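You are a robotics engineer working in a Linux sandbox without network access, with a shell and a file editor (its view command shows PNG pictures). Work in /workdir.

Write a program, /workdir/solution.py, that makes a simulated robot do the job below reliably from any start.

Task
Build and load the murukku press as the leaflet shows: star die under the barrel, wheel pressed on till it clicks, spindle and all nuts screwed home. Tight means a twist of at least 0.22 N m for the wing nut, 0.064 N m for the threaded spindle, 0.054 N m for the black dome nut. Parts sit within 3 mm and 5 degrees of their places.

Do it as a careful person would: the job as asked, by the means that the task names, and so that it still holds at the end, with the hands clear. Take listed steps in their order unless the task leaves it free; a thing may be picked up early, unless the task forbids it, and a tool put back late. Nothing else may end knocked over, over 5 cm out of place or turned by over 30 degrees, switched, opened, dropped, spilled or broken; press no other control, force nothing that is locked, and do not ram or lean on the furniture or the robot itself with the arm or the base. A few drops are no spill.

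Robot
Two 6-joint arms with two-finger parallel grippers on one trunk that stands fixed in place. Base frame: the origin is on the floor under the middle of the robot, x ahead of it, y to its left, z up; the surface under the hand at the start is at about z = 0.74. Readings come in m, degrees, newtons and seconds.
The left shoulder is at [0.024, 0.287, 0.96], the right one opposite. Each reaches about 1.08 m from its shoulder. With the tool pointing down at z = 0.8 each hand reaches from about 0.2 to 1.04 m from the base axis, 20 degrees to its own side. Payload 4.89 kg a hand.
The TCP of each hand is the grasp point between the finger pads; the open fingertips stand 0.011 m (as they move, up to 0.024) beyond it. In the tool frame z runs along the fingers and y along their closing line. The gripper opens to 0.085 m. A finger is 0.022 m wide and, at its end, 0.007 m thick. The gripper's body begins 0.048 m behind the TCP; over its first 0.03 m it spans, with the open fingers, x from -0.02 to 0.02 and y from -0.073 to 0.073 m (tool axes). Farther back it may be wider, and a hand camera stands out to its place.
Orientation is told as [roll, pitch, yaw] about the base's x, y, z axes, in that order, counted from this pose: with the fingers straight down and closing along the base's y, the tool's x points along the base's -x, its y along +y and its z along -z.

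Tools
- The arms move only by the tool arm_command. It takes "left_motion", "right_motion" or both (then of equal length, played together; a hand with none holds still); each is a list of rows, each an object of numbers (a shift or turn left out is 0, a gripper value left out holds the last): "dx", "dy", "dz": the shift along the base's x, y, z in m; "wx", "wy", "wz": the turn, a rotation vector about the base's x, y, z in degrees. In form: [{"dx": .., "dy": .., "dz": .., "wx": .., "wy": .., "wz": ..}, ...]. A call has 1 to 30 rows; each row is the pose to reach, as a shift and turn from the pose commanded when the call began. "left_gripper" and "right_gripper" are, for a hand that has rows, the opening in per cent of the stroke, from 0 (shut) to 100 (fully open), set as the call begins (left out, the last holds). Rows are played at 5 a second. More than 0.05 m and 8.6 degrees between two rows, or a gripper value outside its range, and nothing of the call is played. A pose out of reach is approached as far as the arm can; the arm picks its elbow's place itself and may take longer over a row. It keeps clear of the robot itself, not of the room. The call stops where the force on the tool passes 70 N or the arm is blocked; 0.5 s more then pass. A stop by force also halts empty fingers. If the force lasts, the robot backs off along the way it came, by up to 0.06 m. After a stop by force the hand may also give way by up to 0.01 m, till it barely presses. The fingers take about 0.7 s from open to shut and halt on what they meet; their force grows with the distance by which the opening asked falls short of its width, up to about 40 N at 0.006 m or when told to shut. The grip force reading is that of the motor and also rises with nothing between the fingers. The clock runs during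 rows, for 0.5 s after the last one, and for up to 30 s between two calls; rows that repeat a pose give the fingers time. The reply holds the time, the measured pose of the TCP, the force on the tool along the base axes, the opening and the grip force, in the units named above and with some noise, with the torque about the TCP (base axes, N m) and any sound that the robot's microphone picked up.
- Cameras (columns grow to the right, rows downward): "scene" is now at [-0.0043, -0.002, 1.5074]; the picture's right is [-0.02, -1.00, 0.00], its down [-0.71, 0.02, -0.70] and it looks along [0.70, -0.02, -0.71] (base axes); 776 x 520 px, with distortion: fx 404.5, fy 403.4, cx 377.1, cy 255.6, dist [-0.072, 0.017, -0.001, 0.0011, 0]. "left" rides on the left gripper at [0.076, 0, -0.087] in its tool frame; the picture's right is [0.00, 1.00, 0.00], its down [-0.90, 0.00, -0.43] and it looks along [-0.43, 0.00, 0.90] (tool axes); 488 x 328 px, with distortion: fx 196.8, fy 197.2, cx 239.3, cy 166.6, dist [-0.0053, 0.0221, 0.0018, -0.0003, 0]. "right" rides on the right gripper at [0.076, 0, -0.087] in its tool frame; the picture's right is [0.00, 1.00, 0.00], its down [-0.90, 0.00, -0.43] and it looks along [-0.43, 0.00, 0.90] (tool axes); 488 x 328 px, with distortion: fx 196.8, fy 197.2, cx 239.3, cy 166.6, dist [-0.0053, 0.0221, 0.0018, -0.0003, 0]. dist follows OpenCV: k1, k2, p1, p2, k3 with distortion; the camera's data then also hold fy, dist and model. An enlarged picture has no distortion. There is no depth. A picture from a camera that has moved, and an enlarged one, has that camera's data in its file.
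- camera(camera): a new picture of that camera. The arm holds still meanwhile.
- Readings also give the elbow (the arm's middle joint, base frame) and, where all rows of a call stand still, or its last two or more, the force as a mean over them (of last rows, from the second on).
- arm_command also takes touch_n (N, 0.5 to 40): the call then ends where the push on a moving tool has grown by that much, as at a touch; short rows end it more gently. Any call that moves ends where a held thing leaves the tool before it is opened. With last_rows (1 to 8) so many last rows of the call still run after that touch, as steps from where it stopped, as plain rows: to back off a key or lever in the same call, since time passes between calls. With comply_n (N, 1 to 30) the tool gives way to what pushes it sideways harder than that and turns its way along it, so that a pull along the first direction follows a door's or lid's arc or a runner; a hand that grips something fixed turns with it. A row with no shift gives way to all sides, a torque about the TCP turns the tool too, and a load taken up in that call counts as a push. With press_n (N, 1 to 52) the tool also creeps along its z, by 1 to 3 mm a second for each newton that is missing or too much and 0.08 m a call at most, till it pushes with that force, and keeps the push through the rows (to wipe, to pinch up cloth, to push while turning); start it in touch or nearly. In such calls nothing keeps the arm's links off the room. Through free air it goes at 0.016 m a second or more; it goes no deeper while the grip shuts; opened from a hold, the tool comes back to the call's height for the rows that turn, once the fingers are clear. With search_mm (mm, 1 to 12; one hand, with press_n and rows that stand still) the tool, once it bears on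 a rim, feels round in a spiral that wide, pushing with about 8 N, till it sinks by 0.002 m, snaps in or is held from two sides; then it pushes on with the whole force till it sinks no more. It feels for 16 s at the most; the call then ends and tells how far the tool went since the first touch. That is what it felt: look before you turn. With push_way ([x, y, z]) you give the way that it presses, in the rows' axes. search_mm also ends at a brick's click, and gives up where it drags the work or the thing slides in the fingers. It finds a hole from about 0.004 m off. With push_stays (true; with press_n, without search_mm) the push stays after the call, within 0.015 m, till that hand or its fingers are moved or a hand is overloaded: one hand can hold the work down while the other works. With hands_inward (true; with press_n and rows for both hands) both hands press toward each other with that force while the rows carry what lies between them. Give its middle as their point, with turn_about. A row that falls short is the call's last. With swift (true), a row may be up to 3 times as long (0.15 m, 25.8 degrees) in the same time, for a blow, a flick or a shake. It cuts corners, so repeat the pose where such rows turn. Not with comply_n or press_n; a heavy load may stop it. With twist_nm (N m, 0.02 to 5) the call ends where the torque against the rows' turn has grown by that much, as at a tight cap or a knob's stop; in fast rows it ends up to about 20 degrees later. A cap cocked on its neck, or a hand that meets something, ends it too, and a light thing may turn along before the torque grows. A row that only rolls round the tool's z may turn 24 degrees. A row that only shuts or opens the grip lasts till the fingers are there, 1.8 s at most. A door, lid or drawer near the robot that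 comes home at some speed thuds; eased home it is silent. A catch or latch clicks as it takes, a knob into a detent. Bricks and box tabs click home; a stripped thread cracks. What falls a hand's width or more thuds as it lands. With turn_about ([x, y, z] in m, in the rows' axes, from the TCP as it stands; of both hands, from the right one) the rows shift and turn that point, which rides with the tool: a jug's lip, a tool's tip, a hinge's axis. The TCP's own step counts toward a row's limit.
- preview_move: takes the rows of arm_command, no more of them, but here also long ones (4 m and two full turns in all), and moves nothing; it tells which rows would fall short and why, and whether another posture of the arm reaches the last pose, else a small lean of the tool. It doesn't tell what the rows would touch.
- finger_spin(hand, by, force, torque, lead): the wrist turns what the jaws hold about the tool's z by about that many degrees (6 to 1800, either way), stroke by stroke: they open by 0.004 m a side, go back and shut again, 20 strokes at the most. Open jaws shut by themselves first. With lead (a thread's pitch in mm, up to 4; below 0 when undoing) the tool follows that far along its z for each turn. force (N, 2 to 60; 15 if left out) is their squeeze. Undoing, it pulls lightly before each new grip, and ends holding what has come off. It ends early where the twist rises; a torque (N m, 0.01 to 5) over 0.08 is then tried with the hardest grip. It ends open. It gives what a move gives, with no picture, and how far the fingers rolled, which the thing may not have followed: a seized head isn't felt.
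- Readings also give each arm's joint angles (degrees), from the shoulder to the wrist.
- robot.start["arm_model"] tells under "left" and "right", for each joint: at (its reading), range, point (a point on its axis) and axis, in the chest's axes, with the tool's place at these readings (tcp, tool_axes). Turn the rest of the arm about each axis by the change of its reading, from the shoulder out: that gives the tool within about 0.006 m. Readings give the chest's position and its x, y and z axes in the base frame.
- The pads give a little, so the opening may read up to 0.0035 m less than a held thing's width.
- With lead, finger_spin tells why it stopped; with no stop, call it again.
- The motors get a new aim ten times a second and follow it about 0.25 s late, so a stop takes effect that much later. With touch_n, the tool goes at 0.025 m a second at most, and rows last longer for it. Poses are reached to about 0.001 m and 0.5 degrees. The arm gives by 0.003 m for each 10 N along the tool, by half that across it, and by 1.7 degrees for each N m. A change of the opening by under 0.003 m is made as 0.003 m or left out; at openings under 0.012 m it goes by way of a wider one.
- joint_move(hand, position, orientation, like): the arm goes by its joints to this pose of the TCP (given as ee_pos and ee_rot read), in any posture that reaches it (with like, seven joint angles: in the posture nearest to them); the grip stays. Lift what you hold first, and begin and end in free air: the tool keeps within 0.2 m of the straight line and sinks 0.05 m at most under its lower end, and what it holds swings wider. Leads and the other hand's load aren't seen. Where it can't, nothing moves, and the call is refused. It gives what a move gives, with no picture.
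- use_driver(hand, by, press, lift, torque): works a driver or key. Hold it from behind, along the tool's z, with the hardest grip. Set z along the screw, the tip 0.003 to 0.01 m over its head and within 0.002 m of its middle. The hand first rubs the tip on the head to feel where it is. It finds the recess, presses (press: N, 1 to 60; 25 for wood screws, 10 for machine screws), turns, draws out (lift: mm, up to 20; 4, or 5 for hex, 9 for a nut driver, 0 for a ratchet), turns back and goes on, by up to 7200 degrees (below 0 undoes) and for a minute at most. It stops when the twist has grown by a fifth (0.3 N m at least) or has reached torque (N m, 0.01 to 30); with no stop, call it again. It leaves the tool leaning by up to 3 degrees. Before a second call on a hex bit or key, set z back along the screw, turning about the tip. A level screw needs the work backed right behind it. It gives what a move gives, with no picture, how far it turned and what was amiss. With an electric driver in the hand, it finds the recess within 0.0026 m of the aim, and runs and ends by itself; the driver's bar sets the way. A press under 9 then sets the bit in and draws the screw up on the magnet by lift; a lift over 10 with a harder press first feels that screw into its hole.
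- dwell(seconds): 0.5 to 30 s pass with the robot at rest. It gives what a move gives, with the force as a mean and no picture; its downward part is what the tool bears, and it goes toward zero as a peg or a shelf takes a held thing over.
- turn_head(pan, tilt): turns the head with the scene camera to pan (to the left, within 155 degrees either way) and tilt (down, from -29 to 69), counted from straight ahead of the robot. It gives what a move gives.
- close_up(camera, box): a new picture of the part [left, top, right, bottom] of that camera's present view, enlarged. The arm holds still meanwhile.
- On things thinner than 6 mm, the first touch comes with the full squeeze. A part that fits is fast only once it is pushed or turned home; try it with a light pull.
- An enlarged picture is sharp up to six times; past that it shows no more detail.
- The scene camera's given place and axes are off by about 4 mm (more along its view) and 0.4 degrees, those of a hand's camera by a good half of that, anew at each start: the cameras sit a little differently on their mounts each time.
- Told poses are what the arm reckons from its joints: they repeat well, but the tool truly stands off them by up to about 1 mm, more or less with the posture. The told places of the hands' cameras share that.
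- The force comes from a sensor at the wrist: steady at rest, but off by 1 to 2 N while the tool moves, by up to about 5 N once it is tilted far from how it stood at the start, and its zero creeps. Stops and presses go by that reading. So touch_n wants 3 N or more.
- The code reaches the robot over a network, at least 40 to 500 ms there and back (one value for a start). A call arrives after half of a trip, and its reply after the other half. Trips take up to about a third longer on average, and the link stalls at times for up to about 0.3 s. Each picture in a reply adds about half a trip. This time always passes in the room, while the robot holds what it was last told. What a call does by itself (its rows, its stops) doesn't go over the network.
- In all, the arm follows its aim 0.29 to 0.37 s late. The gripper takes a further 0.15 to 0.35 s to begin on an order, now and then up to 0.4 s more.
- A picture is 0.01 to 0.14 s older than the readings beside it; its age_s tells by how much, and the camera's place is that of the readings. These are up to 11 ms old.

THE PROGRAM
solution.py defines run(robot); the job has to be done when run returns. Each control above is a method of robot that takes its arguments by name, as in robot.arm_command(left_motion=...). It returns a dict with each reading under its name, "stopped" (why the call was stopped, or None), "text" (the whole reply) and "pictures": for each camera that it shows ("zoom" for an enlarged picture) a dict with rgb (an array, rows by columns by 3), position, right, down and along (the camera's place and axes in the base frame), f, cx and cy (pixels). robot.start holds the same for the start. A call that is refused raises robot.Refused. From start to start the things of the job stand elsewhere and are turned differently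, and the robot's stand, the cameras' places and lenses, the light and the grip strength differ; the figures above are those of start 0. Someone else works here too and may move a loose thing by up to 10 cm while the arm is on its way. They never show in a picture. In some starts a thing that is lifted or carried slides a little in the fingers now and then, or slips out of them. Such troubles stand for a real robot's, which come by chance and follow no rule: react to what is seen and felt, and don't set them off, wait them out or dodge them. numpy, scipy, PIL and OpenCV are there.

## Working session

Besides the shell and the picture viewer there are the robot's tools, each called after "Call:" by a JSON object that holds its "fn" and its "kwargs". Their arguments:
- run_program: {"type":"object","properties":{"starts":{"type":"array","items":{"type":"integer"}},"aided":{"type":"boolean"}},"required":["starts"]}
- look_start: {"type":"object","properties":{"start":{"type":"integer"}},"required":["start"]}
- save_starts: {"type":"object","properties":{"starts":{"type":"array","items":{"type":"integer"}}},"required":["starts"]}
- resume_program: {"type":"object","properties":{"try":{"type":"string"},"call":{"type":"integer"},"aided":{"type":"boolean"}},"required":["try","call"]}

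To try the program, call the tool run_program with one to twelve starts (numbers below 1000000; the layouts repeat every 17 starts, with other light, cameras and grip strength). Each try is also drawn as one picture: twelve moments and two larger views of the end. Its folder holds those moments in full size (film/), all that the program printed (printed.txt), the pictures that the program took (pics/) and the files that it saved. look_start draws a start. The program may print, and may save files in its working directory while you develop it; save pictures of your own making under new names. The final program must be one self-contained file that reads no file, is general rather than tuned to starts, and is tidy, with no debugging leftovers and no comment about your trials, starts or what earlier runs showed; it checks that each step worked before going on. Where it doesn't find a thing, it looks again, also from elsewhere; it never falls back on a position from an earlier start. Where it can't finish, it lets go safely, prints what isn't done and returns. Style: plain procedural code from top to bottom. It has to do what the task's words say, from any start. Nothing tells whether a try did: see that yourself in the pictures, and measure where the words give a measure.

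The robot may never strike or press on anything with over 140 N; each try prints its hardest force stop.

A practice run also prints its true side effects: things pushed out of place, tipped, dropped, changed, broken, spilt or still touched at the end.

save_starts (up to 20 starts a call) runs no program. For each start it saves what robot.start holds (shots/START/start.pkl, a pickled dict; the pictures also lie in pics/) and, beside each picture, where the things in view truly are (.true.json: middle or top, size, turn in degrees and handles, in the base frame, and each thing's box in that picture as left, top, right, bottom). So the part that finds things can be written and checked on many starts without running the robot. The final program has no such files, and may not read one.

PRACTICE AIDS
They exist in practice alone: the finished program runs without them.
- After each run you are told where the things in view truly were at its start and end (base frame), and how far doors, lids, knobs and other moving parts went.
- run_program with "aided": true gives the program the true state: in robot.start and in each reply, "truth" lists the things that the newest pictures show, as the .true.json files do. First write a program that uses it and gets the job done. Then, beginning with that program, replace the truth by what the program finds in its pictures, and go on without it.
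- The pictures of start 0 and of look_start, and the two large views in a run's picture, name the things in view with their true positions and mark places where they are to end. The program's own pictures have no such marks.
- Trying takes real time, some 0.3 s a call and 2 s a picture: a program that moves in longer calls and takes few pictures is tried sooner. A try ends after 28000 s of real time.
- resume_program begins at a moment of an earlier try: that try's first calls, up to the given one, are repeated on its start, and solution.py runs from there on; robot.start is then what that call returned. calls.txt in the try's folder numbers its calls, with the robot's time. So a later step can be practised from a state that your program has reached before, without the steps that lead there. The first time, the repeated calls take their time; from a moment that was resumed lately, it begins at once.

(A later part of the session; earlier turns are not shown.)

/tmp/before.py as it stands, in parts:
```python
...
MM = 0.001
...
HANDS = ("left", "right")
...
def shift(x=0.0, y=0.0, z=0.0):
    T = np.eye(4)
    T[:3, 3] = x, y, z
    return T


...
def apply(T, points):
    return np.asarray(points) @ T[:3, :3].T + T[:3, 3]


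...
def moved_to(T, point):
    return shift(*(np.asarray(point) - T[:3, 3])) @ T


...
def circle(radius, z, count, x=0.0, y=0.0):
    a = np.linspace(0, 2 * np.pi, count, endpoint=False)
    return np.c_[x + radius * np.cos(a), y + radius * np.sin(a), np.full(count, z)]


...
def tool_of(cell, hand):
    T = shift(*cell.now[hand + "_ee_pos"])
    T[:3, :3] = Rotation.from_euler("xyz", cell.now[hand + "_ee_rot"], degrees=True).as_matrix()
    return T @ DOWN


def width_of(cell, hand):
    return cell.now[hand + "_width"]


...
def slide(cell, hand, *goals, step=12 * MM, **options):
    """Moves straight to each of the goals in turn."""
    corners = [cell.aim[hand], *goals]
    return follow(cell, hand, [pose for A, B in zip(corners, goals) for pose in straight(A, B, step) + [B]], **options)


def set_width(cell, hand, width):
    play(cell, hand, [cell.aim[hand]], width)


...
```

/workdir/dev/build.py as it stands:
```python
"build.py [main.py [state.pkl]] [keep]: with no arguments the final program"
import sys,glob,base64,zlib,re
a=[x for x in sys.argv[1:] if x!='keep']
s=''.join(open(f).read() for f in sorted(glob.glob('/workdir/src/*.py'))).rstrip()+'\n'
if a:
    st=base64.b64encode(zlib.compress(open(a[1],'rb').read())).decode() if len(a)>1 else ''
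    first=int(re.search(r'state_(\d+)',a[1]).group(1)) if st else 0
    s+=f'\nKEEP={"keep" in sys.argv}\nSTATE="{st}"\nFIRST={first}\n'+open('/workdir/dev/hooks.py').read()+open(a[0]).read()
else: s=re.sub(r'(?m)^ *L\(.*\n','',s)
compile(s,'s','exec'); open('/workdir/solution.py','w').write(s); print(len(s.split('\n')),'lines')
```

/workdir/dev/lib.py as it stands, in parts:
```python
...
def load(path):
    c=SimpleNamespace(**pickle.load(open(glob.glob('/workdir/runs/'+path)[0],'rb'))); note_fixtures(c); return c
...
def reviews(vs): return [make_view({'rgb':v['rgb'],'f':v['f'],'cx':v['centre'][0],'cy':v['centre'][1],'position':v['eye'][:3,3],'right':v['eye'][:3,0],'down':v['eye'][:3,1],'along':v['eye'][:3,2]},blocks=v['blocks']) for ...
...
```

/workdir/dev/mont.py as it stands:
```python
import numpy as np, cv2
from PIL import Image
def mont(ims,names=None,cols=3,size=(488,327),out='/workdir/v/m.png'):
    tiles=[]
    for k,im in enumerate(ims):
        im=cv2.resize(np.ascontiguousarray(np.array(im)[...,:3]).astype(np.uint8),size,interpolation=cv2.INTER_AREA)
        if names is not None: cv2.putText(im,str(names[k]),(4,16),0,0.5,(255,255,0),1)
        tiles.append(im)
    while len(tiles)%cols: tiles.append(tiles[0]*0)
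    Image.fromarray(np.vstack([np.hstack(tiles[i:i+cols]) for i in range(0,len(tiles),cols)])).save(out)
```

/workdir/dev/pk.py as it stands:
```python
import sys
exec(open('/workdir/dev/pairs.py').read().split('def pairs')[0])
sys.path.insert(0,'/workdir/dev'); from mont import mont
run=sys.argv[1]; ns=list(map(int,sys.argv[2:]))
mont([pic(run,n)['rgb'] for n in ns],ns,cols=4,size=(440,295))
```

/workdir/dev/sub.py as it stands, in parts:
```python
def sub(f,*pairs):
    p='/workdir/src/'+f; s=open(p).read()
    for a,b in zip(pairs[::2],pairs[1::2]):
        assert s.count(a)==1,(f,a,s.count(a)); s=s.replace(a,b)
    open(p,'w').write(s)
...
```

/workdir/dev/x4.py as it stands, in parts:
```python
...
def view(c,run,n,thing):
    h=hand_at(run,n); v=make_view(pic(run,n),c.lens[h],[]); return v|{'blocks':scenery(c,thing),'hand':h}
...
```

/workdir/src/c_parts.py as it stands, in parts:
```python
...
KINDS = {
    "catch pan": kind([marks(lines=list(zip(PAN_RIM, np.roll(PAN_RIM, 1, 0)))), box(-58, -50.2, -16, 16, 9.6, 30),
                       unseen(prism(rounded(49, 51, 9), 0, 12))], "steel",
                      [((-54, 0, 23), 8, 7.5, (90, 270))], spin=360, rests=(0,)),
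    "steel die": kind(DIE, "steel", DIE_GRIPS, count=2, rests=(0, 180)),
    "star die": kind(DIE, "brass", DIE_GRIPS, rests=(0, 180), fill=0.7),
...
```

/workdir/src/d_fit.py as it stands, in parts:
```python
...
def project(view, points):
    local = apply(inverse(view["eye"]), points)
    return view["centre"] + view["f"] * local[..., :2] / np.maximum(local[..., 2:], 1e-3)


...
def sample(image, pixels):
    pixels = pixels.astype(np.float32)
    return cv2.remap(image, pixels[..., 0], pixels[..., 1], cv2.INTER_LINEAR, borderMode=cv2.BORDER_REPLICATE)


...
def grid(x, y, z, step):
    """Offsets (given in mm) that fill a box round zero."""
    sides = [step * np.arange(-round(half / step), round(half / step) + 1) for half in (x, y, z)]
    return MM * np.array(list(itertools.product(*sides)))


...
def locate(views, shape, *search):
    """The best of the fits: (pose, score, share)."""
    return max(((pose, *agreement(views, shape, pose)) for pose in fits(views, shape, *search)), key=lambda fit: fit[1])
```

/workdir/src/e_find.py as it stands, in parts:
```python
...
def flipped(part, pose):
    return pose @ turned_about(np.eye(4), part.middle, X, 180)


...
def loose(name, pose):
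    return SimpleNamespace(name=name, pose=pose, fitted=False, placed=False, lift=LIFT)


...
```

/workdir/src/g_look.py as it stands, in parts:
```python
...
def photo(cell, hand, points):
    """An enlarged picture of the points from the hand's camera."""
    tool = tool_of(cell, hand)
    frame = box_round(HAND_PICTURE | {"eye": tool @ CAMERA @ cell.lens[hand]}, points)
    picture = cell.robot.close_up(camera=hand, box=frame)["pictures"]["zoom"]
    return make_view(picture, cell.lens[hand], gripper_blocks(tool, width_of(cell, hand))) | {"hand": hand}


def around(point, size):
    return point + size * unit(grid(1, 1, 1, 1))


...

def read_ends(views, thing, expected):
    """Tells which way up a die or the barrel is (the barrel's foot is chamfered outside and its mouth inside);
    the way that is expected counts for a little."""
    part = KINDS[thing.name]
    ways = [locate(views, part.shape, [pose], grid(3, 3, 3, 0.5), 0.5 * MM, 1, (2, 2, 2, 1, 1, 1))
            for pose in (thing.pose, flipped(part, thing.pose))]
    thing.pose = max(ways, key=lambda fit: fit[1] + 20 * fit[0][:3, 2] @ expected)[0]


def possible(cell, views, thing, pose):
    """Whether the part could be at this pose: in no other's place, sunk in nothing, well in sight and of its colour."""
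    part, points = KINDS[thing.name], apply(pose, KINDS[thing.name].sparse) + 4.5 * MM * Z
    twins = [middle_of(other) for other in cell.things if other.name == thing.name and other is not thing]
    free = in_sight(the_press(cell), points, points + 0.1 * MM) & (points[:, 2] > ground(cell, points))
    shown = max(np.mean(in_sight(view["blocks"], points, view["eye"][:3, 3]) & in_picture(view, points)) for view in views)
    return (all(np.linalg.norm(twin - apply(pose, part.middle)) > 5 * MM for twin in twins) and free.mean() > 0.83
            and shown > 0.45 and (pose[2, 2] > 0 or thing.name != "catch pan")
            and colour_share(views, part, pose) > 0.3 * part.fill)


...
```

View /workdir/v/m.png

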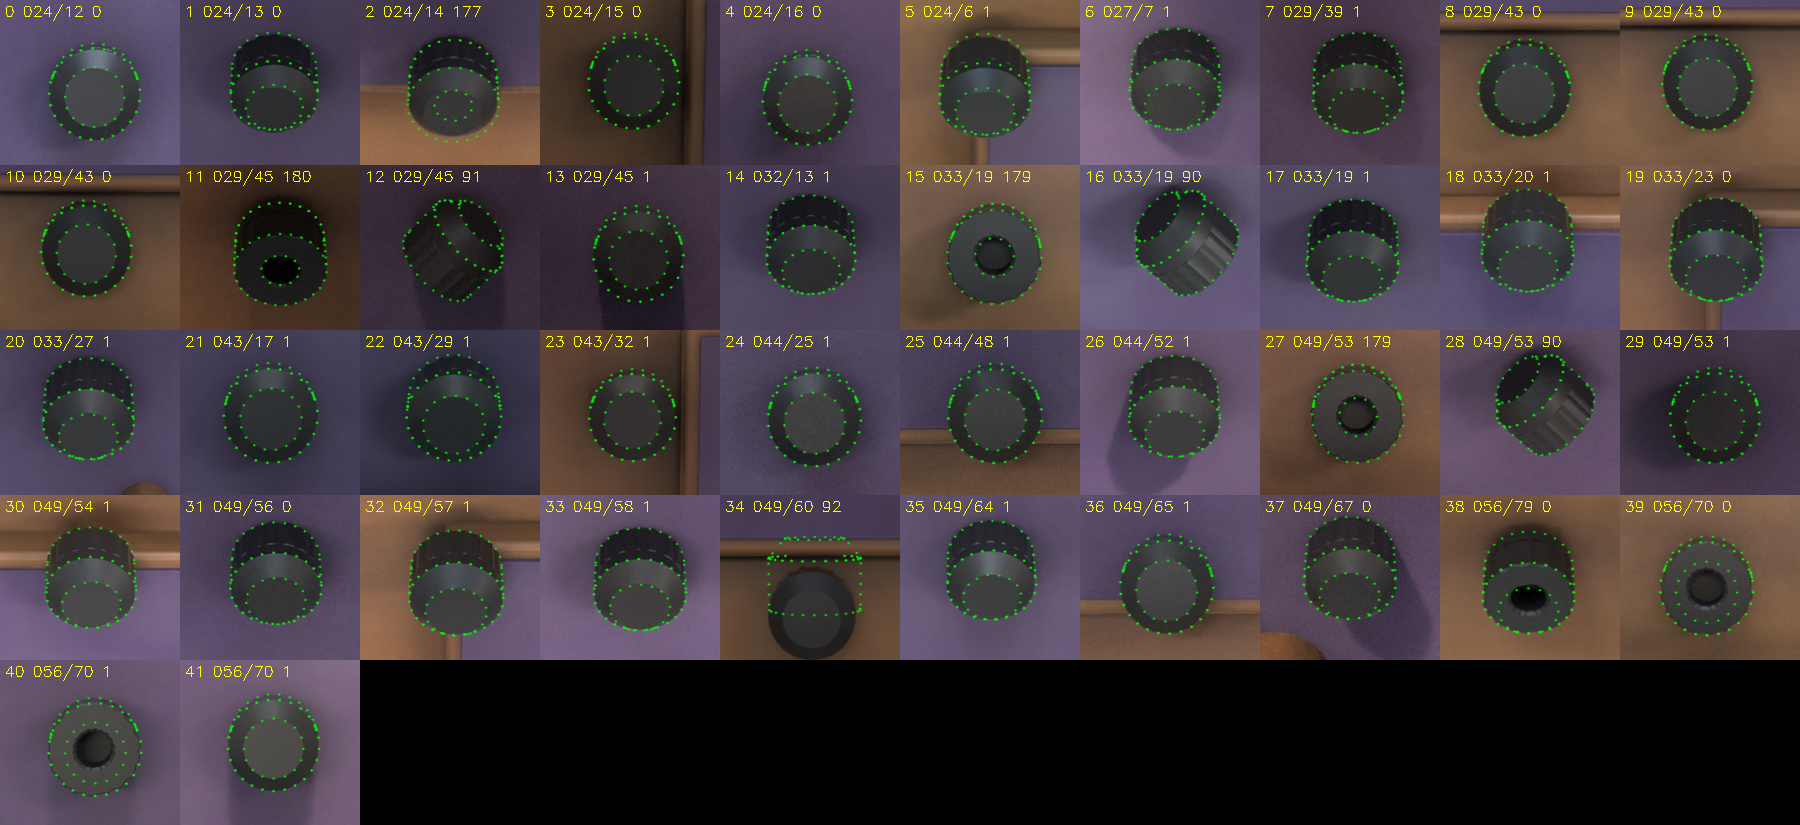

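```bash
cd /workdir && cat > dev/x6.py <<'E'
exec(open('/workdir/dev/lib.py').read())
part=KINDS['dome nut']; R=pickle.load(open('dev/nuts.pkl','rb'))
for i,(run,n,vs,T,base) in enumerate(R):
    if abs(T[2,2])<0.8: continue
    vs=reviews(vs)
    ways=sorted([locate(vs,part.shape,[p],grid(3,3,3,0.5),0.5*MM,1,(2,2,2,1,1,1)) for p in (T,flipped(part,T))],key=lambda f:-f[0][2,2])
    out=[]
    for pose,z in ((ways[0][0],17.1),(ways[1][0],0.6),(T,17.1 if T[2,2]>0 else .6)):
        c=[]
        for v in vs:
            g=np.log(cv2.GaussianBlur(v['rgb'].astype(np.float32).mean(2),(0,0),1.5)+4)
            t=sample(g,project(v,apply(pose,MM*np.array([circle(r,z,24) for r in (1,2,3,6)]))))
            c.append(np.median(t[3])-np.percentile(t[:3],25))
        out.append(np.round(c,2))
    print(i,'HOLE' if i in(11,15,27,38,39,40) else '    ',f'{ways[0][1]-ways[1][1]:6.1f}',*out)
E
python3 dev/x6.py
```

```text
0        73.2 [0.   0.01] [0.01 0.01] [0.01 0.01]
1        65.9 [0.02 0.01] [0.01 0.01] [0.02 0.01]
2        56.8 [0.   0.01] [0.01 0.02] [0.01 0.02]
3        57.9 [0.02 0.01] [0.04 0.01] [0.05 0.01]
4        61.4 [0.   0.03] [0.02 0.03] [0.01 0.03]
5        63.1 [0.01 0.  ] [0.01 0.04] [0.01 0.01]
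6        34.9 [0.01 0.02] [0.01 0.04] [0.01 0.03]
7        55.7 [0.01 0.01] [0.01 0.03] [0.01 0.01]
8        71.4 [0.01 0.01] [0.04 0.01] [0.01 0.01]
9        60.3 [0.01 0.01] [0.06 0.01] [0.02 0.01]
10        73.6 [0.02 0.  ] [0.06 0.  ] [0.02 0.  ]
11 HOLE   -2.5 [0.84 1.18] [0.87 1.69] [0.87 1.69]
13        47.5 [0.03 0.02] [0.03 0.01] [0.03 0.02]
14        63.2 [0.02 0.01] [0.02 0.02] [0.02 0.01]
15 HOLE   -5.4 [0.99 0.49] [1.8  0.45] [1.82 0.45]
17        58.0 [0.01 0.01] [0.01 0.  ] [0.01 0.01]
18        58.5 [ 0. -0.] [-0.    0.02] [ 0. -0.]
19        75.2 [0.01 0.01] [0.02 0.05] [0.01 0.01]
20        83.5 [0.01 0.01] [0.   0.01] [0.01 0.01]
21        71.2 [0.01 0.  ] [0. 0.] [0.01 0.  ]
22        33.4 [0.01 0.01] [-0.02  0.01] [0.01 0.01]
23        68.3 [0.01 0.01] [0.01 0.  ] [0.01 0.01]
24        62.6 [0.02 0.01] [0.02 0.01] [0.02 0.01]
25        64.4 [0.01 0.01] [0.02 0.02] [0.01 0.01]
26        59.2 [0.01 0.01] [0.   0.01] [0.01 0.01]
27 HOLE   -8.6 [1.1  0.49] [1.77 0.36] [1.77 0.36]
29        61.0 [0.   0.07] [0.03 0.06] [0.   0.06]
30        56.0 [ 0. -0.] [0.   0.03] [ 0. -0.]
31        60.3 [0.02 0.  ] [0.01 0.02] [0.02 0.  ]
32        66.3 [0.02 0.01] [0.01 0.05] [0.02 0.01]
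33        70.1 [0.01 0.01] [0.02 0.01] [0.01 0.01]
35        51.5 [0.01 0.01] [0.02 0.02] [0.01 0.01]
36        61.7 [0.01 0.02] [0.02 0.01] [0.01 0.02]
37        40.8 [-0.01  0.01] [0.   0.04] [-0.    0.01]
38 HOLE    3.8 [0.92 0.87] [0.91 2.09] [0.92 0.88]
39 HOLE   -0.8 [0.91 0.47] [1.92 0.46] [0.92 0.48]
40 HOLE   -1.3 [0.9  0.76] [1.72 0.69] [0.91 0.76]
41        66.4 [0.   0.01] [0. 0.] [0.   0.01]
```

```bash
cd /workdir && python3 - <<'E'
exec(open('/workdir/dev/sub.py').read())
sub('g_look.py','''def possible(cell''','''def shows_hole(views, nut):
    """Whether the upper face of a dome nut that stands on end is dark in its middle."""
    face = apply(nut.pose, MM * np.array([circle(radius, 17 if nut.pose[2, 2] > 0 else 0.6, 24) for radius in (1, 2, 3, 6)]))
    tones = [sample(view["tone"], project(view, face)).mean(2) for view in views]
    return max(np.median(tone[3]) - np.percentile(tone[:3], 25) for tone in tones) > 0.15


def possible(cell''',
'''        read_ends(views, thing, expected)
''','''        read_ends(views, thing, expected)
    if thing.name == "dome nut" and abs(thing.pose[2, 2]) > 0.8:
        read_ends(views, thing, -10 * Z if shows_hole(views, thing) else 10 * Z)
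''',
'''    """Tells which way up a die or the barrel is (the barrel's foot is chamfered outside and its mouth inside);
    the way that is expected counts for a little."""''','''    """Tells which way up a part is that looks much the same both ways (the barrel's foot is chamfered outside
    and its mouth inside). The way that is expected counts as well, the more the longer its vector is."""''')
E
cat > dev/x6.py <<'E'
exec(open('/workdir/dev/lib.py').read())
part=KINDS['dome nut']; R=pickle.load(open('dev/nuts.pkl','rb')); out=[]
for i,(run,n,vs,T,base) in enumerate(R):
    if abs(T[2,2])<0.8: continue
    vs=reviews(vs); nut=loose('dome nut',T)
    face = apply(nut.pose, MM * np.array([circle(radius, 17 if nut.pose[2, 2] > 0 else 0.6, 24) for radius in (1, 2, 3, 6)]))
    tones = [sample(view["tone"], project(view, face)).mean(2) for view in vs]
    out.append(f"{i}{'H' if i in(11,15,27,38,39,40) else ''}:{max(np.median(tone[3]) - np.percentile(tone[:3], 25) for tone in tones):.2f}/{int(shows_hole(vs,nut))}")
print(*out)
E
python3 dev/x6.py
cat > dev/m7.py <<'E'
def tr(r,name='dough log'):
    T=r.get('truth') or []
    T=T['things'] if isinstance(T,dict) else T
    return next((t for t in T if t['name']==name),None)
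def look(cell,h,tag):
    r=cell.robot.camera(camera=h); t=tr(r); print(tag,t and {k:v for k,v in t.items() if k not in('name','box')}, f"w {width_of(cell,h)/MM:.1f}"); return r
def dev_main(cell):
    h=max(HANDS,key=lambda h:cell.now[h+'_ee_pos'][0])
    r=look(cell,h,'held'); d=np.array(tr(r)['centre']); b=np.array(tr(r,'brass barrel')['centre']); print(b, cell.now[h+'_ee_pos'])
    G=shift(*(np.r_[b[:2],0.871]-d))@tool_of(cell,h)
    slide(cell,h,shift(z=0.023)@G,step=8*MM,touch_n=12); slide(cell,h,shift(z=0.0095)@G,step=3*MM,touch_n=4); slide(cell,h,G,step=4*MM,touch_n=8)
    look(cell,h,'low'); set_width(cell,h,46*MM); print(cell.now.get('heard'),cell.now['stopped']); slide(cell,h,shift(z=0.045)@G); look(cell,h,'dropped')
E
python3 dev/build.py dev/m7.py
```

```text
0:0.01/0 1:0.02/0 2:0.02/0 3:0.03/0 4:0.03/0 5:0.01/0 6:0.02/0 7:0.01/0 8:0.01/0 9:0.01/0 10:0.01/0 11H:0.77/1 13:0.02/0 14:0.02/0 15H:1.03/1 17:0.01/0 18:0.00/0 19:0.01/0 20:0.00/0 21:0.00/0 22:0.01/0 23:0.01/0 24:0.02/0 25:0.01/0 26:0.01/0 27H:1.01/1 29:0.04/0 30:0.00/0 31:0.02/0 32:0.01/0 33:0.01/0 35:0.01/0 36:0.02/0 37:0.01/0 38H:0.68/1 39H:0.67/1 40H:0.66/1 41:0.01/0
2148 lines
```

Call:
{"fn": "resume_program", "kwargs": {"try": "056_start69", "call": 277, "aided": true}}

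```text
start 69: the program ran to its end; ended at 694 s after 8 calls; force stops 0; side effects: murukku dough broken; picture: runs/057_start69/film.png
truly, at the start (base frame, m): catch pan middle [0.688, 0.488, 0.766], turned -94.0 degrees; brass star die middle [0.653, 0.02, 0.758], turned -73.0 degrees; spare steel die middle [0.749, 0.275, 0.758], turned 8.0 degrees; spare steel die middle [0.719, -0.393, 0.754], turned 90.0 degrees; brass barrel middle [0.927, 0.534, 0.764], turned 173.0 degrees; dough log middle [0.758, 0.112, 0.77], turned -177.0 degrees; piston middle [0.666, 0.195, 0.77], turned 13.0 degrees; green bridge bar middle [0.815, 0.345, 0.773], turned -90.0 degrees; pillar sleeve middle [0.915, -0.16, 0.794], turned -90.0 degrees; thick washer middle [0.835, -0.16, 0.763], turned -90.0 degrees; pillar sleeve middle [0.915, -0.215, 0.794], turned -90.0 degrees; thick washer middle [0.835, -0.215, 0.763], turned -90.0 degrees; wing nut middle [0.904, -0.26, 0.76], turned -22.0 degrees; wing nut middle [0.687, -0.138, 0.76], turned -161.0 degrees; threaded spindle middle [0.82, -0.27, 0.763], turned -38.0 degrees; red hand wheel middle [0.829, -0.388, 0.759], turned 167.0 degrees
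truly, at the end (base frame, m): catch pan middle [0.852, 0.051, 0.775], turned -90.0 degrees; brass star die middle [0.855, 0.05, 0.81], turned -73.0 degrees; spare steel die middle [0.855, 0.166, 0.766], turned 90.0 degrees; spare steel die middle [0.855, -0.065, 0.766], turned 131.0 degrees; brass barrel middle [0.855, 0.051, 0.838], turned -120.0 degrees; dough log middle [0.855, 0.051, 0.82], turned 176.0 degrees; piston middle [0.666, 0.195, 0.77], turned 13.0 degrees; green bridge bar middle [0.815, 0.345, 0.773], turned -90.0 degrees; pillar sleeve middle [0.915, -0.16, 0.794], turned -90.0 degrees; thick washer middle [0.835, -0.16, 0.763], turned -90.0 degrees; pillar sleeve middle [0.915, -0.215, 0.794], turned -90.0 degrees; thick washer middle [0.835, -0.215, 0.763], turned -90.0 degrees; wing nut middle [0.904, -0.26, 0.76], turned -22.0 degrees; wing nut middle [0.687, -0.138, 0.76], turned -161.0 degrees; threaded spindle middle [0.82, -0.27, 0.763], turned -38.0 degrees; red hand wheel middle [0.829, -0.388, 0.759], turned 167.0 degrees
held {'centre': [0.855, 0.051, 0.916], 'size': [0.039, 0.039, 0.036], 'yaw': -179.0, 'tilt': 0, 'foot_top_z': [0.898, 0.934]} w 36.5
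[0.85 0.05 0.84] [0.8558, 0.0509, 0.9468]
low {'centre': [0.855, 0.051, 0.872], 'size': [0.039, 0.039, 0.036], 'yaw': -179.0, 'tilt': 0, 'foot_top_z': [0.854, 0.89]} w 36.5
None None
dropped {'centre': [0.855, 0.051, 0.82], 'size': [0.039, 0.039, 0.036], 'yaw': 176.0, 'tilt': 0, 'foot_top_z': [0.802, 0.838]} w 45.2
```

```bash
cd /workdir && cat > dev/m7b.py <<'E'
def tr(r,name='dough log'):
    T=r.get('truth') or []
    T=T['things'] if isinstance(T,dict) else T
    return next((t for t in T if t['name']==name),None)
def look(cell,h,tag):
    r=cell.robot.camera(camera=h); t=tr(r); print(tag,t and (t['centre'],t['tilt']), f"w {width_of(cell,h)/MM:.1f}"); return r
def down(cell,h,z,xy=None):
    r=look(cell,h,'held'); d=np.array(tr(r)['centre']); b=np.array([0.855,0.051]) if xy is None else xy
    G=shift(*(np.r_[b[:2],z]-d))@tool_of(cell,h)
    slide(cell,h,moved_to(G,(*G[:2,3],max(tool_of(cell,h)[2,3],G[2,3]))),step=10*MM)
    slide(cell,h,shift(z=0.023)@G,step=8*MM,touch_n=12); slide(cell,h,G,step=4*MM,touch_n=4); look(cell,h,'low'); return G
E
cat dev/m7b.py > dev/m7.py; cat >> dev/m7.py <<'E'
def dev_main(cell):
    h=max(HANDS,key=lambda h:cell.now[h+'_ee_pos'][0])
    G=down(cell,h,0.7705,np.array([0.70,0.1]))
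    set_width(cell,h,46*MM); slide(cell,h,shift(z=0.045)@G); r=look(cell,h,'set')
    photo(cell,h,around(np.array(tr(r)['centre']),0.03))
E
python3 dev/build.py dev/m7.py
```

```text
2152 lines
```

Call:
{"fn": "resume_program", "kwargs": {"try": "056_start69", "call": 277, "aided": true}}

```text
start 69: the program ran to its end; ended at 702 s after 9 calls; force stops 0; side effects: murukku dough broken; picture: runs/058_start69/film.png
truly, at the start (base frame, m): catch pan middle [0.688, 0.488, 0.766], turned -94.0 degrees; brass star die middle [0.653, 0.02, 0.758], turned -73.0 degrees; spare steel die middle [0.749, 0.275, 0.758], turned 8.0 degrees; spare steel die middle [0.719, -0.393, 0.754], turned 90.0 degrees; brass barrel middle [0.927, 0.534, 0.764], turned 173.0 degrees; dough log middle [0.758, 0.112, 0.77], turned -177.0 degrees; piston middle [0.666, 0.195, 0.77], turned 13.0 degrees; green bridge bar middle [0.815, 0.345, 0.773], turned -90.0 degrees; pillar sleeve middle [0.915, -0.16, 0.794], turned -90.0 degrees; thick washer middle [0.835, -0.16, 0.763], turned -90.0 degrees; pillar sleeve middle [0.915, -0.215, 0.794], turned -90.0 degrees; thick washer middle [0.835, -0.215, 0.763], turned -90.0 degrees; wing nut middle [0.904, -0.26, 0.76], turned -22.0 degrees; wing nut middle [0.687, -0.138, 0.76], turned -161.0 degrees; threaded spindle middle [0.82, -0.27, 0.763], turned -38.0 degrees; red hand wheel middle [0.829, -0.388, 0.759], turned 167.0 degrees
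truly, at the end (base frame, m): catch pan middle [0.852, 0.051, 0.775], turned -90.0 degrees; brass star die middle [0.855, 0.05, 0.81], turned -73.0 degrees; spare steel die middle [0.855, 0.166, 0.766], turned 90.0 degrees; spare steel die middle [0.855, -0.065, 0.766], turned 131.0 degrees; brass barrel middle [0.855, 0.051, 0.838], turned -120.0 degrees; dough log middle [0.7, 0.1, 0.765], turned 179.0 degrees; piston middle [0.666, 0.195, 0.77], turned 13.0 degrees; green bridge bar middle [0.815, 0.345, 0.773], turned -90.0 degrees; pillar sleeve middle [0.915, -0.16, 0.794], turned -90.0 degrees; pillar sleeve middle [0.915, -0.215, 0.794], turned -90.0 degrees; thick washer middle [0.835, -0.215, 0.763], turned -90.0 degrees; wing nut middle [0.904, -0.26, 0.76], turned -22.0 degrees; wing nut middle [0.687, -0.138, 0.76], turned -161.0 degrees; threaded spindle middle [0.82, -0.27, 0.763], turned -38.0 degrees; red hand wheel middle [0.829, -0.388, 0.759], turned 167.0 degrees; black dome nut middle [0.723, -0.071, 0.76], turned -178.0 degrees
held ([0.855, 0.051, 0.916], 0) w 36.5
low ([0.7, 0.1, 0.772], 0) w 36.5
set ([0.7, 0.1, 0.765], 0) w 45.2
```

```bash
cd /workdir && python3 dev/pk.py 056_start69 71 73 75 77 80 83 89 91 93 96 99 108 110 112 115 118 128 130 174 178
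```

```text
Traceback (most recent call last):
  File "/workdir/dev/pk.py", line 5, in <module>
    mont([pic(run,n)['rgb'] for n in ns],ns,cols=4,size=(440,295))
          ~~~^^^^^^^
  File "<string>", line 6, in pic
ValueError: 174 is not in list
```

View /workdir/v/m.png

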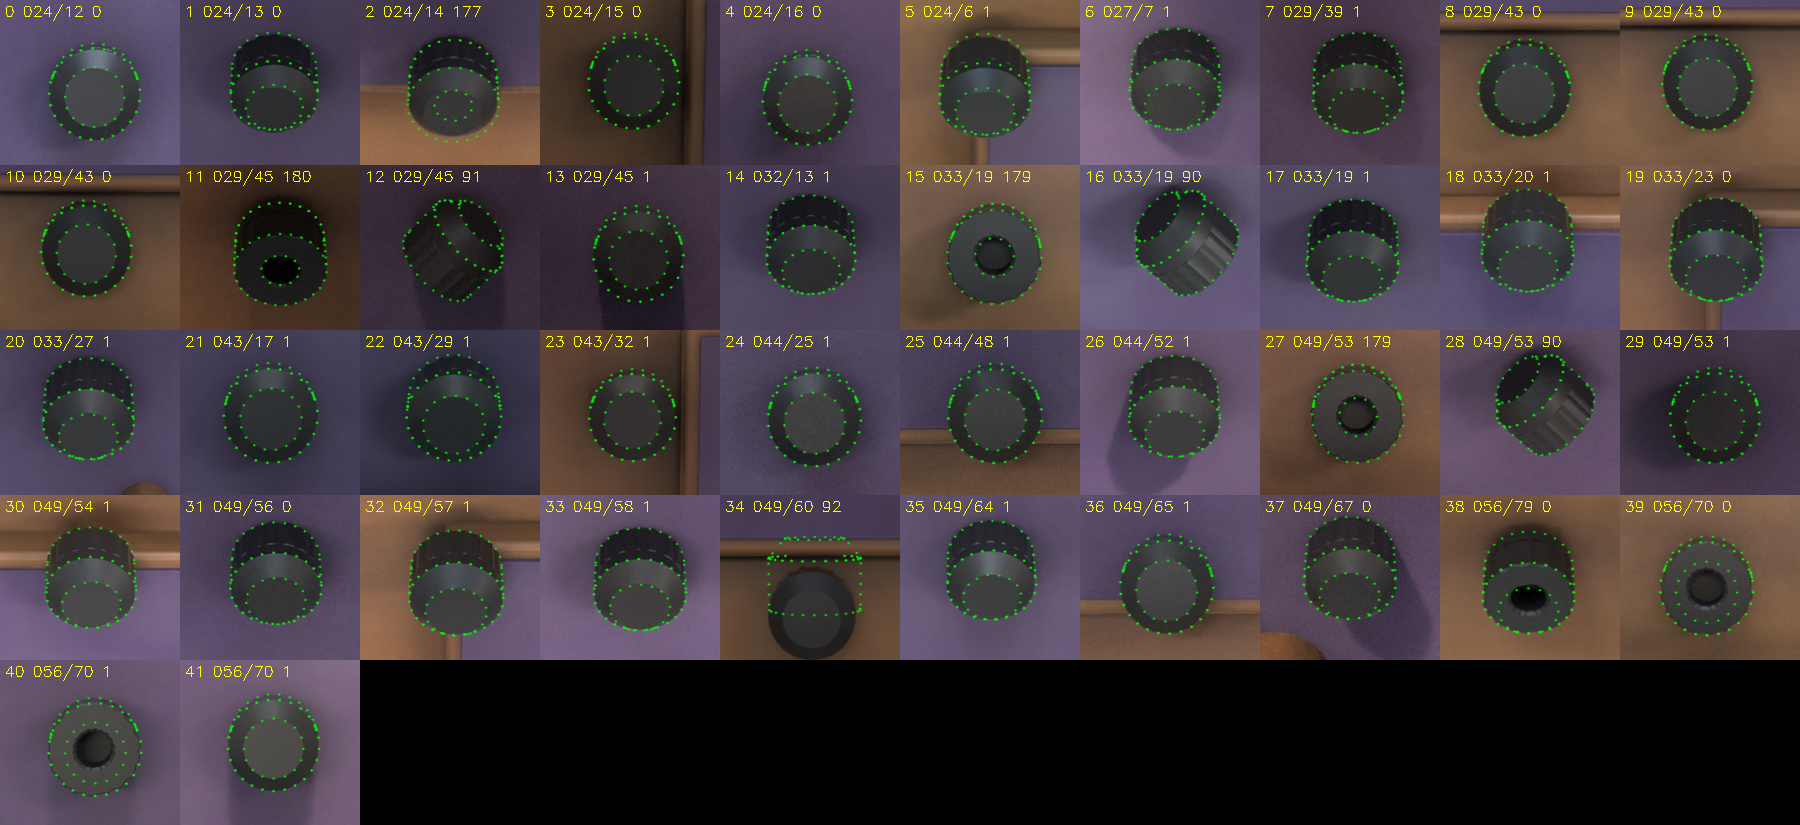

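```bash
cd /workdir && ls src dev runs | head -150 && wc -l src/* && cat src/j_job.py
```

```text
dev:
LL.pkl
base.py
build.py
c2.py
cal.py
cal2.py
coll.py
cs.py
ev.py
fake.py
fall
fev.py
final_056.py
flip.py
fm.py
fset.py
hooks.py
lg
lib.py
m1.py
m2.py
m3.py
m4.py
m5.py
m6.py
m7.py
m7b.py
mkset.py
mont.py
nuts.pkl
pairs.py
parts0.py
pev.py
pk.py
plan.py
set
src_027
src_030
src_033
src_043
src_047
src_049
src_056
sub.py
ups.py
x1.py
x2.py
x3.py
x4.py
x5.py
x6.py

runs:
002_start1
003_start0
004_start0
005_start0
006_start0
007_start1
007_start10
007_start2
007_start3
007_start4
007_start5
007_start7
007_start8
008_start0
009_start0
010_start0
011_start0
012_start0
013_start0
014_start0
015_start0
016_start0
017_start0
018_start3
018_start5
018_start7
019_start3
020_start3
021_start3
022_start3
023_start3
024_start11
024_start12
024_start13
024_start14
024_start15
024_start16
024_start6
024_start9
025_start3
026_start3
027_start0
027_start5
027_start7
028_start18
028_start22
028_start26
028_start28
029_start35
029_start39
029_start43
029_start45
030_start2
030_start4
030_start6
031_start10
031_start8
032_start13
032_start8
033_start17
033_start19
033_start20
033_start21
033_start23
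033_start27
035_start21
036_start21
037_start21
038_start21
039_start21
040_start23
041_start21
042_start23
043_start17
043_start21
043_start29
043_start30
043_start31
043_start32
044_start25
044_start33
044_start38
044_start47
044_start48
044_start52
045_start48
046_start48
047_start48
048_start38
049_start53
049_start54
049_start55
049_start56
049_start57
049_start58
049_start60
   126 src/a_geom.py
   131 src/b_shapes.py
   110 src/c_parts.py
   193 src/d_fit.py
   224 src/e_find.py
   174 src/f_move.py
   320 src/g_look.py
   355 src/h_handle.py
   149 src/i_screw.py
   291 src/j_job.py
  2073 total
# ---------------------------------------------------------------- the job

STEPS = ("catch pan", "steel die", "steel die", "star die", "barrel", "dough", "piston", "sleeve", "sleeve", "bridge",
         "washer", "washer", "wing nut", "wing nut", "spindle", "wheel", "dome nut")


def new_cell(robot):
    cell = SimpleNamespace(robot=robot, now=robot.start, lens={hand: np.eye(4) for hand in HANDS}, base=None,
                           things=[], mistaken=[], failed=[], slack_grips=0, held=None, heard="")
    cell.aim = {hand: tool_of(cell, hand) for hand in HANDS}
    return cell


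def on_base(cell, x, y, z):
    return cell.base @ shift(x * MM, y * MM, z * MM)


def over(cell, name, z):
    """The place at height z over the middle of a part that is fitted."""
    host = [thing for thing in cell.things if thing.name == name and thing.fitted][-1]
    return moved_to(cell.base, (*middle_of(host)[:2], cell.base[2, 3] + z * MM))


def within_reach(pose, height):
    """The pose, leaned toward the robot by no more than a hand needs to reach this height (mm) on its axis."""
    leaned = (pose @ turn(Y, -lean) for lean in np.arange(0, 2.6, 0.5))
    return next((pose for pose in leaned if any(
        joints_for(hand, pose @ shift(z=height * MM) @ DOWN) is not None for hand in HANDS)), pose)


def place_for(cell, thing):
    """The part's seat in the press."""
    side = SIDES[sum(other.fitted and other.name == thing.name for other in cell.things) % 2]
    low = [(-25, 0, 12), (0, 0, 9)]
    if thing.name == "catch pan":
        return seat(on_base(cell, -8, 0, PLATE_TOP), [0], slack=3, way_in=[(-90, 0, 17), (0, 0, 16), (0, 0, 6)])
    if thing.name == "steel die":
        return seat(on_base(cell, 0, SIDE_RING_Y if thing.slotted else -SIDE_RING_Y, PLATE_TOP),
                    (0, 180) if thing.slotted else ALL_ROUND, entry=3, drop=1, grips=1)
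    if thing.name == "star die":
        return seat(on_base(cell, 0, 0, DECK_TOP), entry=4, drop=1, grips=1)
    if thing.name == "barrel":
        return seat(over(cell, "star die", 55), entry=9, slack=2.5)
    if thing.name == "dough":
        return seat(over(cell, "barrel", 55), entry=62, drop=46)
    if thing.name == "piston":
        return seat(over(cell, "barrel", 91), entry=26, drop=3)
    if thing.name == "sleeve":
        return seat(on_base(cell, 0, side * STUD_Y, DECK_TOP), entry=108, drop=2, slack=2.5)
    if thing.name == "bridge":
        return seat(on_base(cell, 0, 0, 136), (0, 180), entry=24, slack=2.5)
    if thing.name == "washer":
        return seat(on_base(cell, 0, side * STUD_Y, 148), entry=12, drop=6)
    if thing.name == "wing nut":
        return seat(within_reach(on_base(cell, 0, side * STUD_Y, 157.5), 44), entry=3, slack=2, tilts=[0], grips=1,
                    way_in=low, back_off=SHORT_BACK_OFF, thread=thread(1.25, 0.33, 48, winged=True))
    if thing.name == "spindle":
        return seat(on_base(cell, 0, 0, 139), entry=19, slack=3.5, way_in=[(-25, 0, 31), (0, 0, 26)],
                    back_off=SHORT_BACK_OFF, thread=thread(2, 0.085, 36))
    if thing.name == "wheel":
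        return seat(on_base(cell, 0, 0, 200.3), entry=24, slack=2.5, grips=1, way_in=[(-25, 0, 34), (0, 0, 30)],
                    back_off=SHORT_BACK_OFF)
    return seat(on_base(cell, 0, 0, 224), slack=2.5, grips=1, way_in=low, back_off=SHORT_BACK_OFF,
                thread=thread(1, 0.08, 32))


def free_spots(cell, thing):
    """A few clear places on the front of the board, away from the pan's way in."""
    radius, tree = KINDS[thing.name].radius, obstacles(cell, [thing])
    spots = MM * np.array([(x, y, 0) for x in range(-200, -90, 15) for y in range(-390, 391, 15)])
    if not any(other.fitted for other in cell.things):
        spots = spots[np.abs(spots[:, 1]) > radius + 80 * MM]
    spots = apply(cell.base, spots)
    spots = spots[on_board(cell, spots, radius + 10 * MM)]
    room = tree.query(spots + 10 * MM * Z)[0] - radius
    merit = np.minimum(room, 60 * MM) - 0.05 * np.linalg.norm(spots - thing.pose[:3, 3], axis=1)
    chosen = []
    for i in np.argsort(-merit):
        if room[i] > 15 * MM and all(np.linalg.norm(spots[i] - other) > 0.1 for other in chosen):
            chosen.append(spots[i])
    return chosen[:4]


def upright_seats(cell, thing):
    if thing.name == "spindle":
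        return []
    return [seat(moved_to(cell.base, spot), range(0, 360, 30), slack=3, tilts=ANY_TILT) for spot in free_spots(cell, thing)]


def tilted_seats(cell, thing, tilt, headings, roll=0):
    """Places at which the part touches the ground at this tilt, with its top toward one of the headings."""
    part = KINDS[thing.name]
    return [seat(resting(cell, part, spot, turn(Z, way + 90) @ turn(X, tilt) @ turn(Z, roll)),
                 (0, 180) if part.spin == 180 else ALL_ROUND, slack=3, tilts=ANY_TILT)
            for spot in free_spots(cell, thing) for way in headings]


def lying_seats(cell, thing):
    lying = KINDS[thing.name].lying
    return tilted_seats(cell, thing, lying, (180, 140, 220)) if lying else []


def plan_tipping(cell, thing):
    """A move that turns a capsized part so far over that it tips the right way when it is let go;
    if there's no room for that, one that takes it to a clear place as it lies."""
    tilt = angle(thing.pose[:3, 2], Z)
    for goal, rough in itertools.product((30, 50, 70, tilt), (False, True)):
        if tilt - goal > 45 or goal == tilt and not thing.placed:
            places = [place for roll in (0, 90)[:1 + (KINDS[thing.name].spin == 180)]
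                      for place in tilted_seats(cell, thing, goal, (0, 60, -60, 120, -120), roll)]
            if plan := plan_move(cell, thing, places, rough=rough):
                return plan
    return None


def leads_on(cell, thing, place, seats):
    """Whether the part, set down at this place, could be taken on to one of the seats."""
    twin = SimpleNamespace(**vars(thing) | {"pose": place.pose, "lift": LIFT})
    return plan_move(cell, twin, seats, [thing]) is not None


def plan_set_down(cell, thing, seats):
    """A move to a place from which the part can be taken to the seats, at once or after standing it up there."""
    upright = [place for place in upright_seats(cell, thing) if leads_on(cell, thing, place, seats)]
    for rough, places in itertools.product((False, True), (upright, lying_seats(cell, thing))):
        for _ in range(4):
            plan = plan_move(cell, thing, places, rough=rough)
            if plan and (places is upright or any(leads_on(cell, thing, plan.place, goals) for goals in (seats, upright))):
                return plan
            places = [place for place in places if place is not plan.place] if plan else []
    return None


def plan_away(cell, thing, without=()):
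    """Any move to a clear place."""
    plans = (plan_move(cell, thing, places, without, rough) for rough, places in itertools.product(
        (False, True), (upright_seats(cell, thing), lying_seats(cell, thing))))
    return next((plan for plan in plans if plan), None)


def plan_clearing(cell, thing, seats):
    """A move that takes a loose part out of this one's way."""
    ends = np.array([middle_of(thing), seats[0].pose[:3, 3] + seats[0].way_in[0]])
    near = sorted((other for other in cell.things if not other.fitted and other is not thing),
                  key=lambda other: np.linalg.norm((ends - middle_of(other))[:, :2], axis=1).min())[:3]
    for count, other in enumerate(near, 1):
        if plan_move(cell, thing, seats, near[:count]) or thing.pose[2, 2] < 0.9 and plan_away(cell, thing, near[:count]):
            if not inspect(cell, other):
                forget(cell, other)
                raise Trouble(f"the {other.name} isn't where it was")
            return plan_away(cell, other)
    return None


def known_well(thing):
    """The barrel's ends can be told apart only when it stands, and the spindle's tip is sure only when it lies level."""
    if thing.name == "barrel":
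        return thing.pose[2, 2] > 0.8
    return thing.name != "spindle" or thing.level or thing.placed


def take_up(cell, name):
    """Takes up a part in a grasp that suits its seat. If need be it is first stood up or brought nearer,
    or another is moved out of its way."""
    for _ in range(6):
        thing = find(cell, name)
        seats = [place_for(cell, thing)]
        plan = plan_move(cell, thing, seats) if known_well(thing) else None
        if plan:
            L('plan',plan.hand,f'{plan.cost:.2f}',rel(thing.pose@plan.grasp),'->',rel(plan.goal@plan.grasp))
            pick(cell, plan)
            return plan
        plan = plan_set_down(cell, thing, seats) or plan_clearing(cell, thing, seats) or plan_tipping(cell, thing)
        if not plan:
            forget(cell, thing)
            break
        L('setdown plan',plan.thing.name,plan.hand,f'{plan.cost:.2f}',rel(plan.thing.pose@plan.grasp),'->',rel(plan.goal@plan.grasp),'part',rel(plan.goal))
        pick(cell, plan)
        set_down(cell)
    raise Trouble(f"there is no way to take the {name}")


def push_pan_home(cell, hand, pan):
    """The shut fingers push the pan by its tab till it meets the back stop."""
    before, behind = (moved_to(tool_of(cell, hand), on_base(cell, x, 0, 50)[:3, 3]) for x in (-87, -64))
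    slide(cell, hand, shift(z=25 * MM) @ before, width=0)
    slide(cell, hand, before)
    for _ in range(2):
        if np.linalg.norm(tool_of(cell, hand)[:3, 3] - behind[:3, 3]) > 6 * MM:
            slide(cell, hand, behind, step=3 * MM, touch_n=4)
    slide(cell, hand, before, shift(z=40 * MM) @ before)
    pan.pose = on_base(cell, 0, 0, PLATE_TOP)


def slipped_out(cell):
    return cell.held and cell.held.aloft and not holds_something(cell)


def fit(cell, name):
    """One step of the leaflet. A part that slips out over its seat may well have dropped into it."""
    plan = take_up(cell, name)
    try:
        if plan.place.thread:
            screw_in(cell)
        else:
            put(cell)
    except Trouble:
        if not slipped_out(cell) or np.linalg.norm((held_pose(cell) - plan.goal)[:2, 3]) > 30 * MM:
            raise
        note_place(plan)
        let_go(cell)
        if plan.place.thread or name in ("catch pan", "wheel"):
            raise
    if name == "catch pan":
        push_pan_home(cell, plan.hand, plan.thing)
    if name == "wheel":
        press_on(cell, plan)
    elif not plan.place.thread and not seated(cell, plan.thing):
        raise Trouble(f"the {name} isn't seen to sit right")
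    plan.thing.fitted = True


def put_aside(cell):
    """Takes the held part out of the press and sets it down on a clear place, or else where it came from."""
    plan, thing = cell.held, cell.held.thing
    if plan.way_out:
        tool = tool_of(cell, plan.hand)
        slide(cell, plan.hand, moved_to(tool, (*tool[:2, 3], plan.way_out[0][2, 3])), step=6 * MM)
        slide(cell, plan.hand, *[moved_to(tool, pose[:3, 3]) for pose in plan.way_out])
    tree, origin = obstacles(cell, [thing]), seat(plan.looks[1], entry=(thing.lift - LIFT) / MM)
    choices = [(leaving(cell, tree, plan.hand, place, shift(z=2 * MM) @ goal @ plan.grasp, plan.width) + 10 * rank,
                place, goal)
               for rank, places in enumerate((upright_seats(cell, thing), lying_seats(cell, thing)))
               for place, goal in open_goals(cell, thing, places)]
    _, plan.place, plan.goal = min(choices + [(100, origin, origin.pose)], key=lambda choice: choice[0])
    plan.way_out = []
    if holds_something(cell):
        set_down(cell)


def ease_down(cell):
    """Lowers the held part straight down till it touches something."""
    tool = tool_of(cell, cell.held.hand)
    slide(cell, cell.held.hand, moved_to(tool, (*tool[:2, 3], TABLE_HEIGHT)), step=4 * MM, touch_n=5)


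def recover(cell):
    """After trouble: leaves what the hand holds in a safe place and draws back."""
    for way in (put_aside, put_aside, ease_down):
        if cell.held and cell.held.aloft and holds_something(cell):
            with suppress(Trouble):
                way(cell)
    if slipped_out(cell):
        forget(cell, cell.held.thing)
    if cell.held:
        let_go(cell)


def persist(cell, step, *details, tries=7):
    """Does a step, and again after trouble."""
    for tries_left in reversed(range(tries)):
        try:
            return step(cell, *details)
        except Exception as trouble:
            L('TROUBLE', trouble, '' if isinstance(trouble, Trouble) else 'CRASH ' + traceback.format_exc())
            print(f"Trouble: {trouble}.")
            recover(cell)
            if not tries_left or isinstance(trouble, DeadEnd):
                raise


def park(cell):
    for hand in HANDS:
        travel(cell, hand, PARKED[hand])


def run(robot):
    cell, done = new_cell(robot), 0
    try:
        persist(cell, get_ready, tries=2)
        for name in STEPS:
            persist(cell, fit, name)
            done += 1
        print("The press is built and loaded.")
    except Exception as trouble:
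        print(f"Stopped because {trouble}. Not fitted: {', '.join(STEPS[done:])}.")
    try:
        if cell.base is not None:
            park(cell)
    except Trouble as trouble:
        print(f"The hands aren't parked, because {trouble}.")
```

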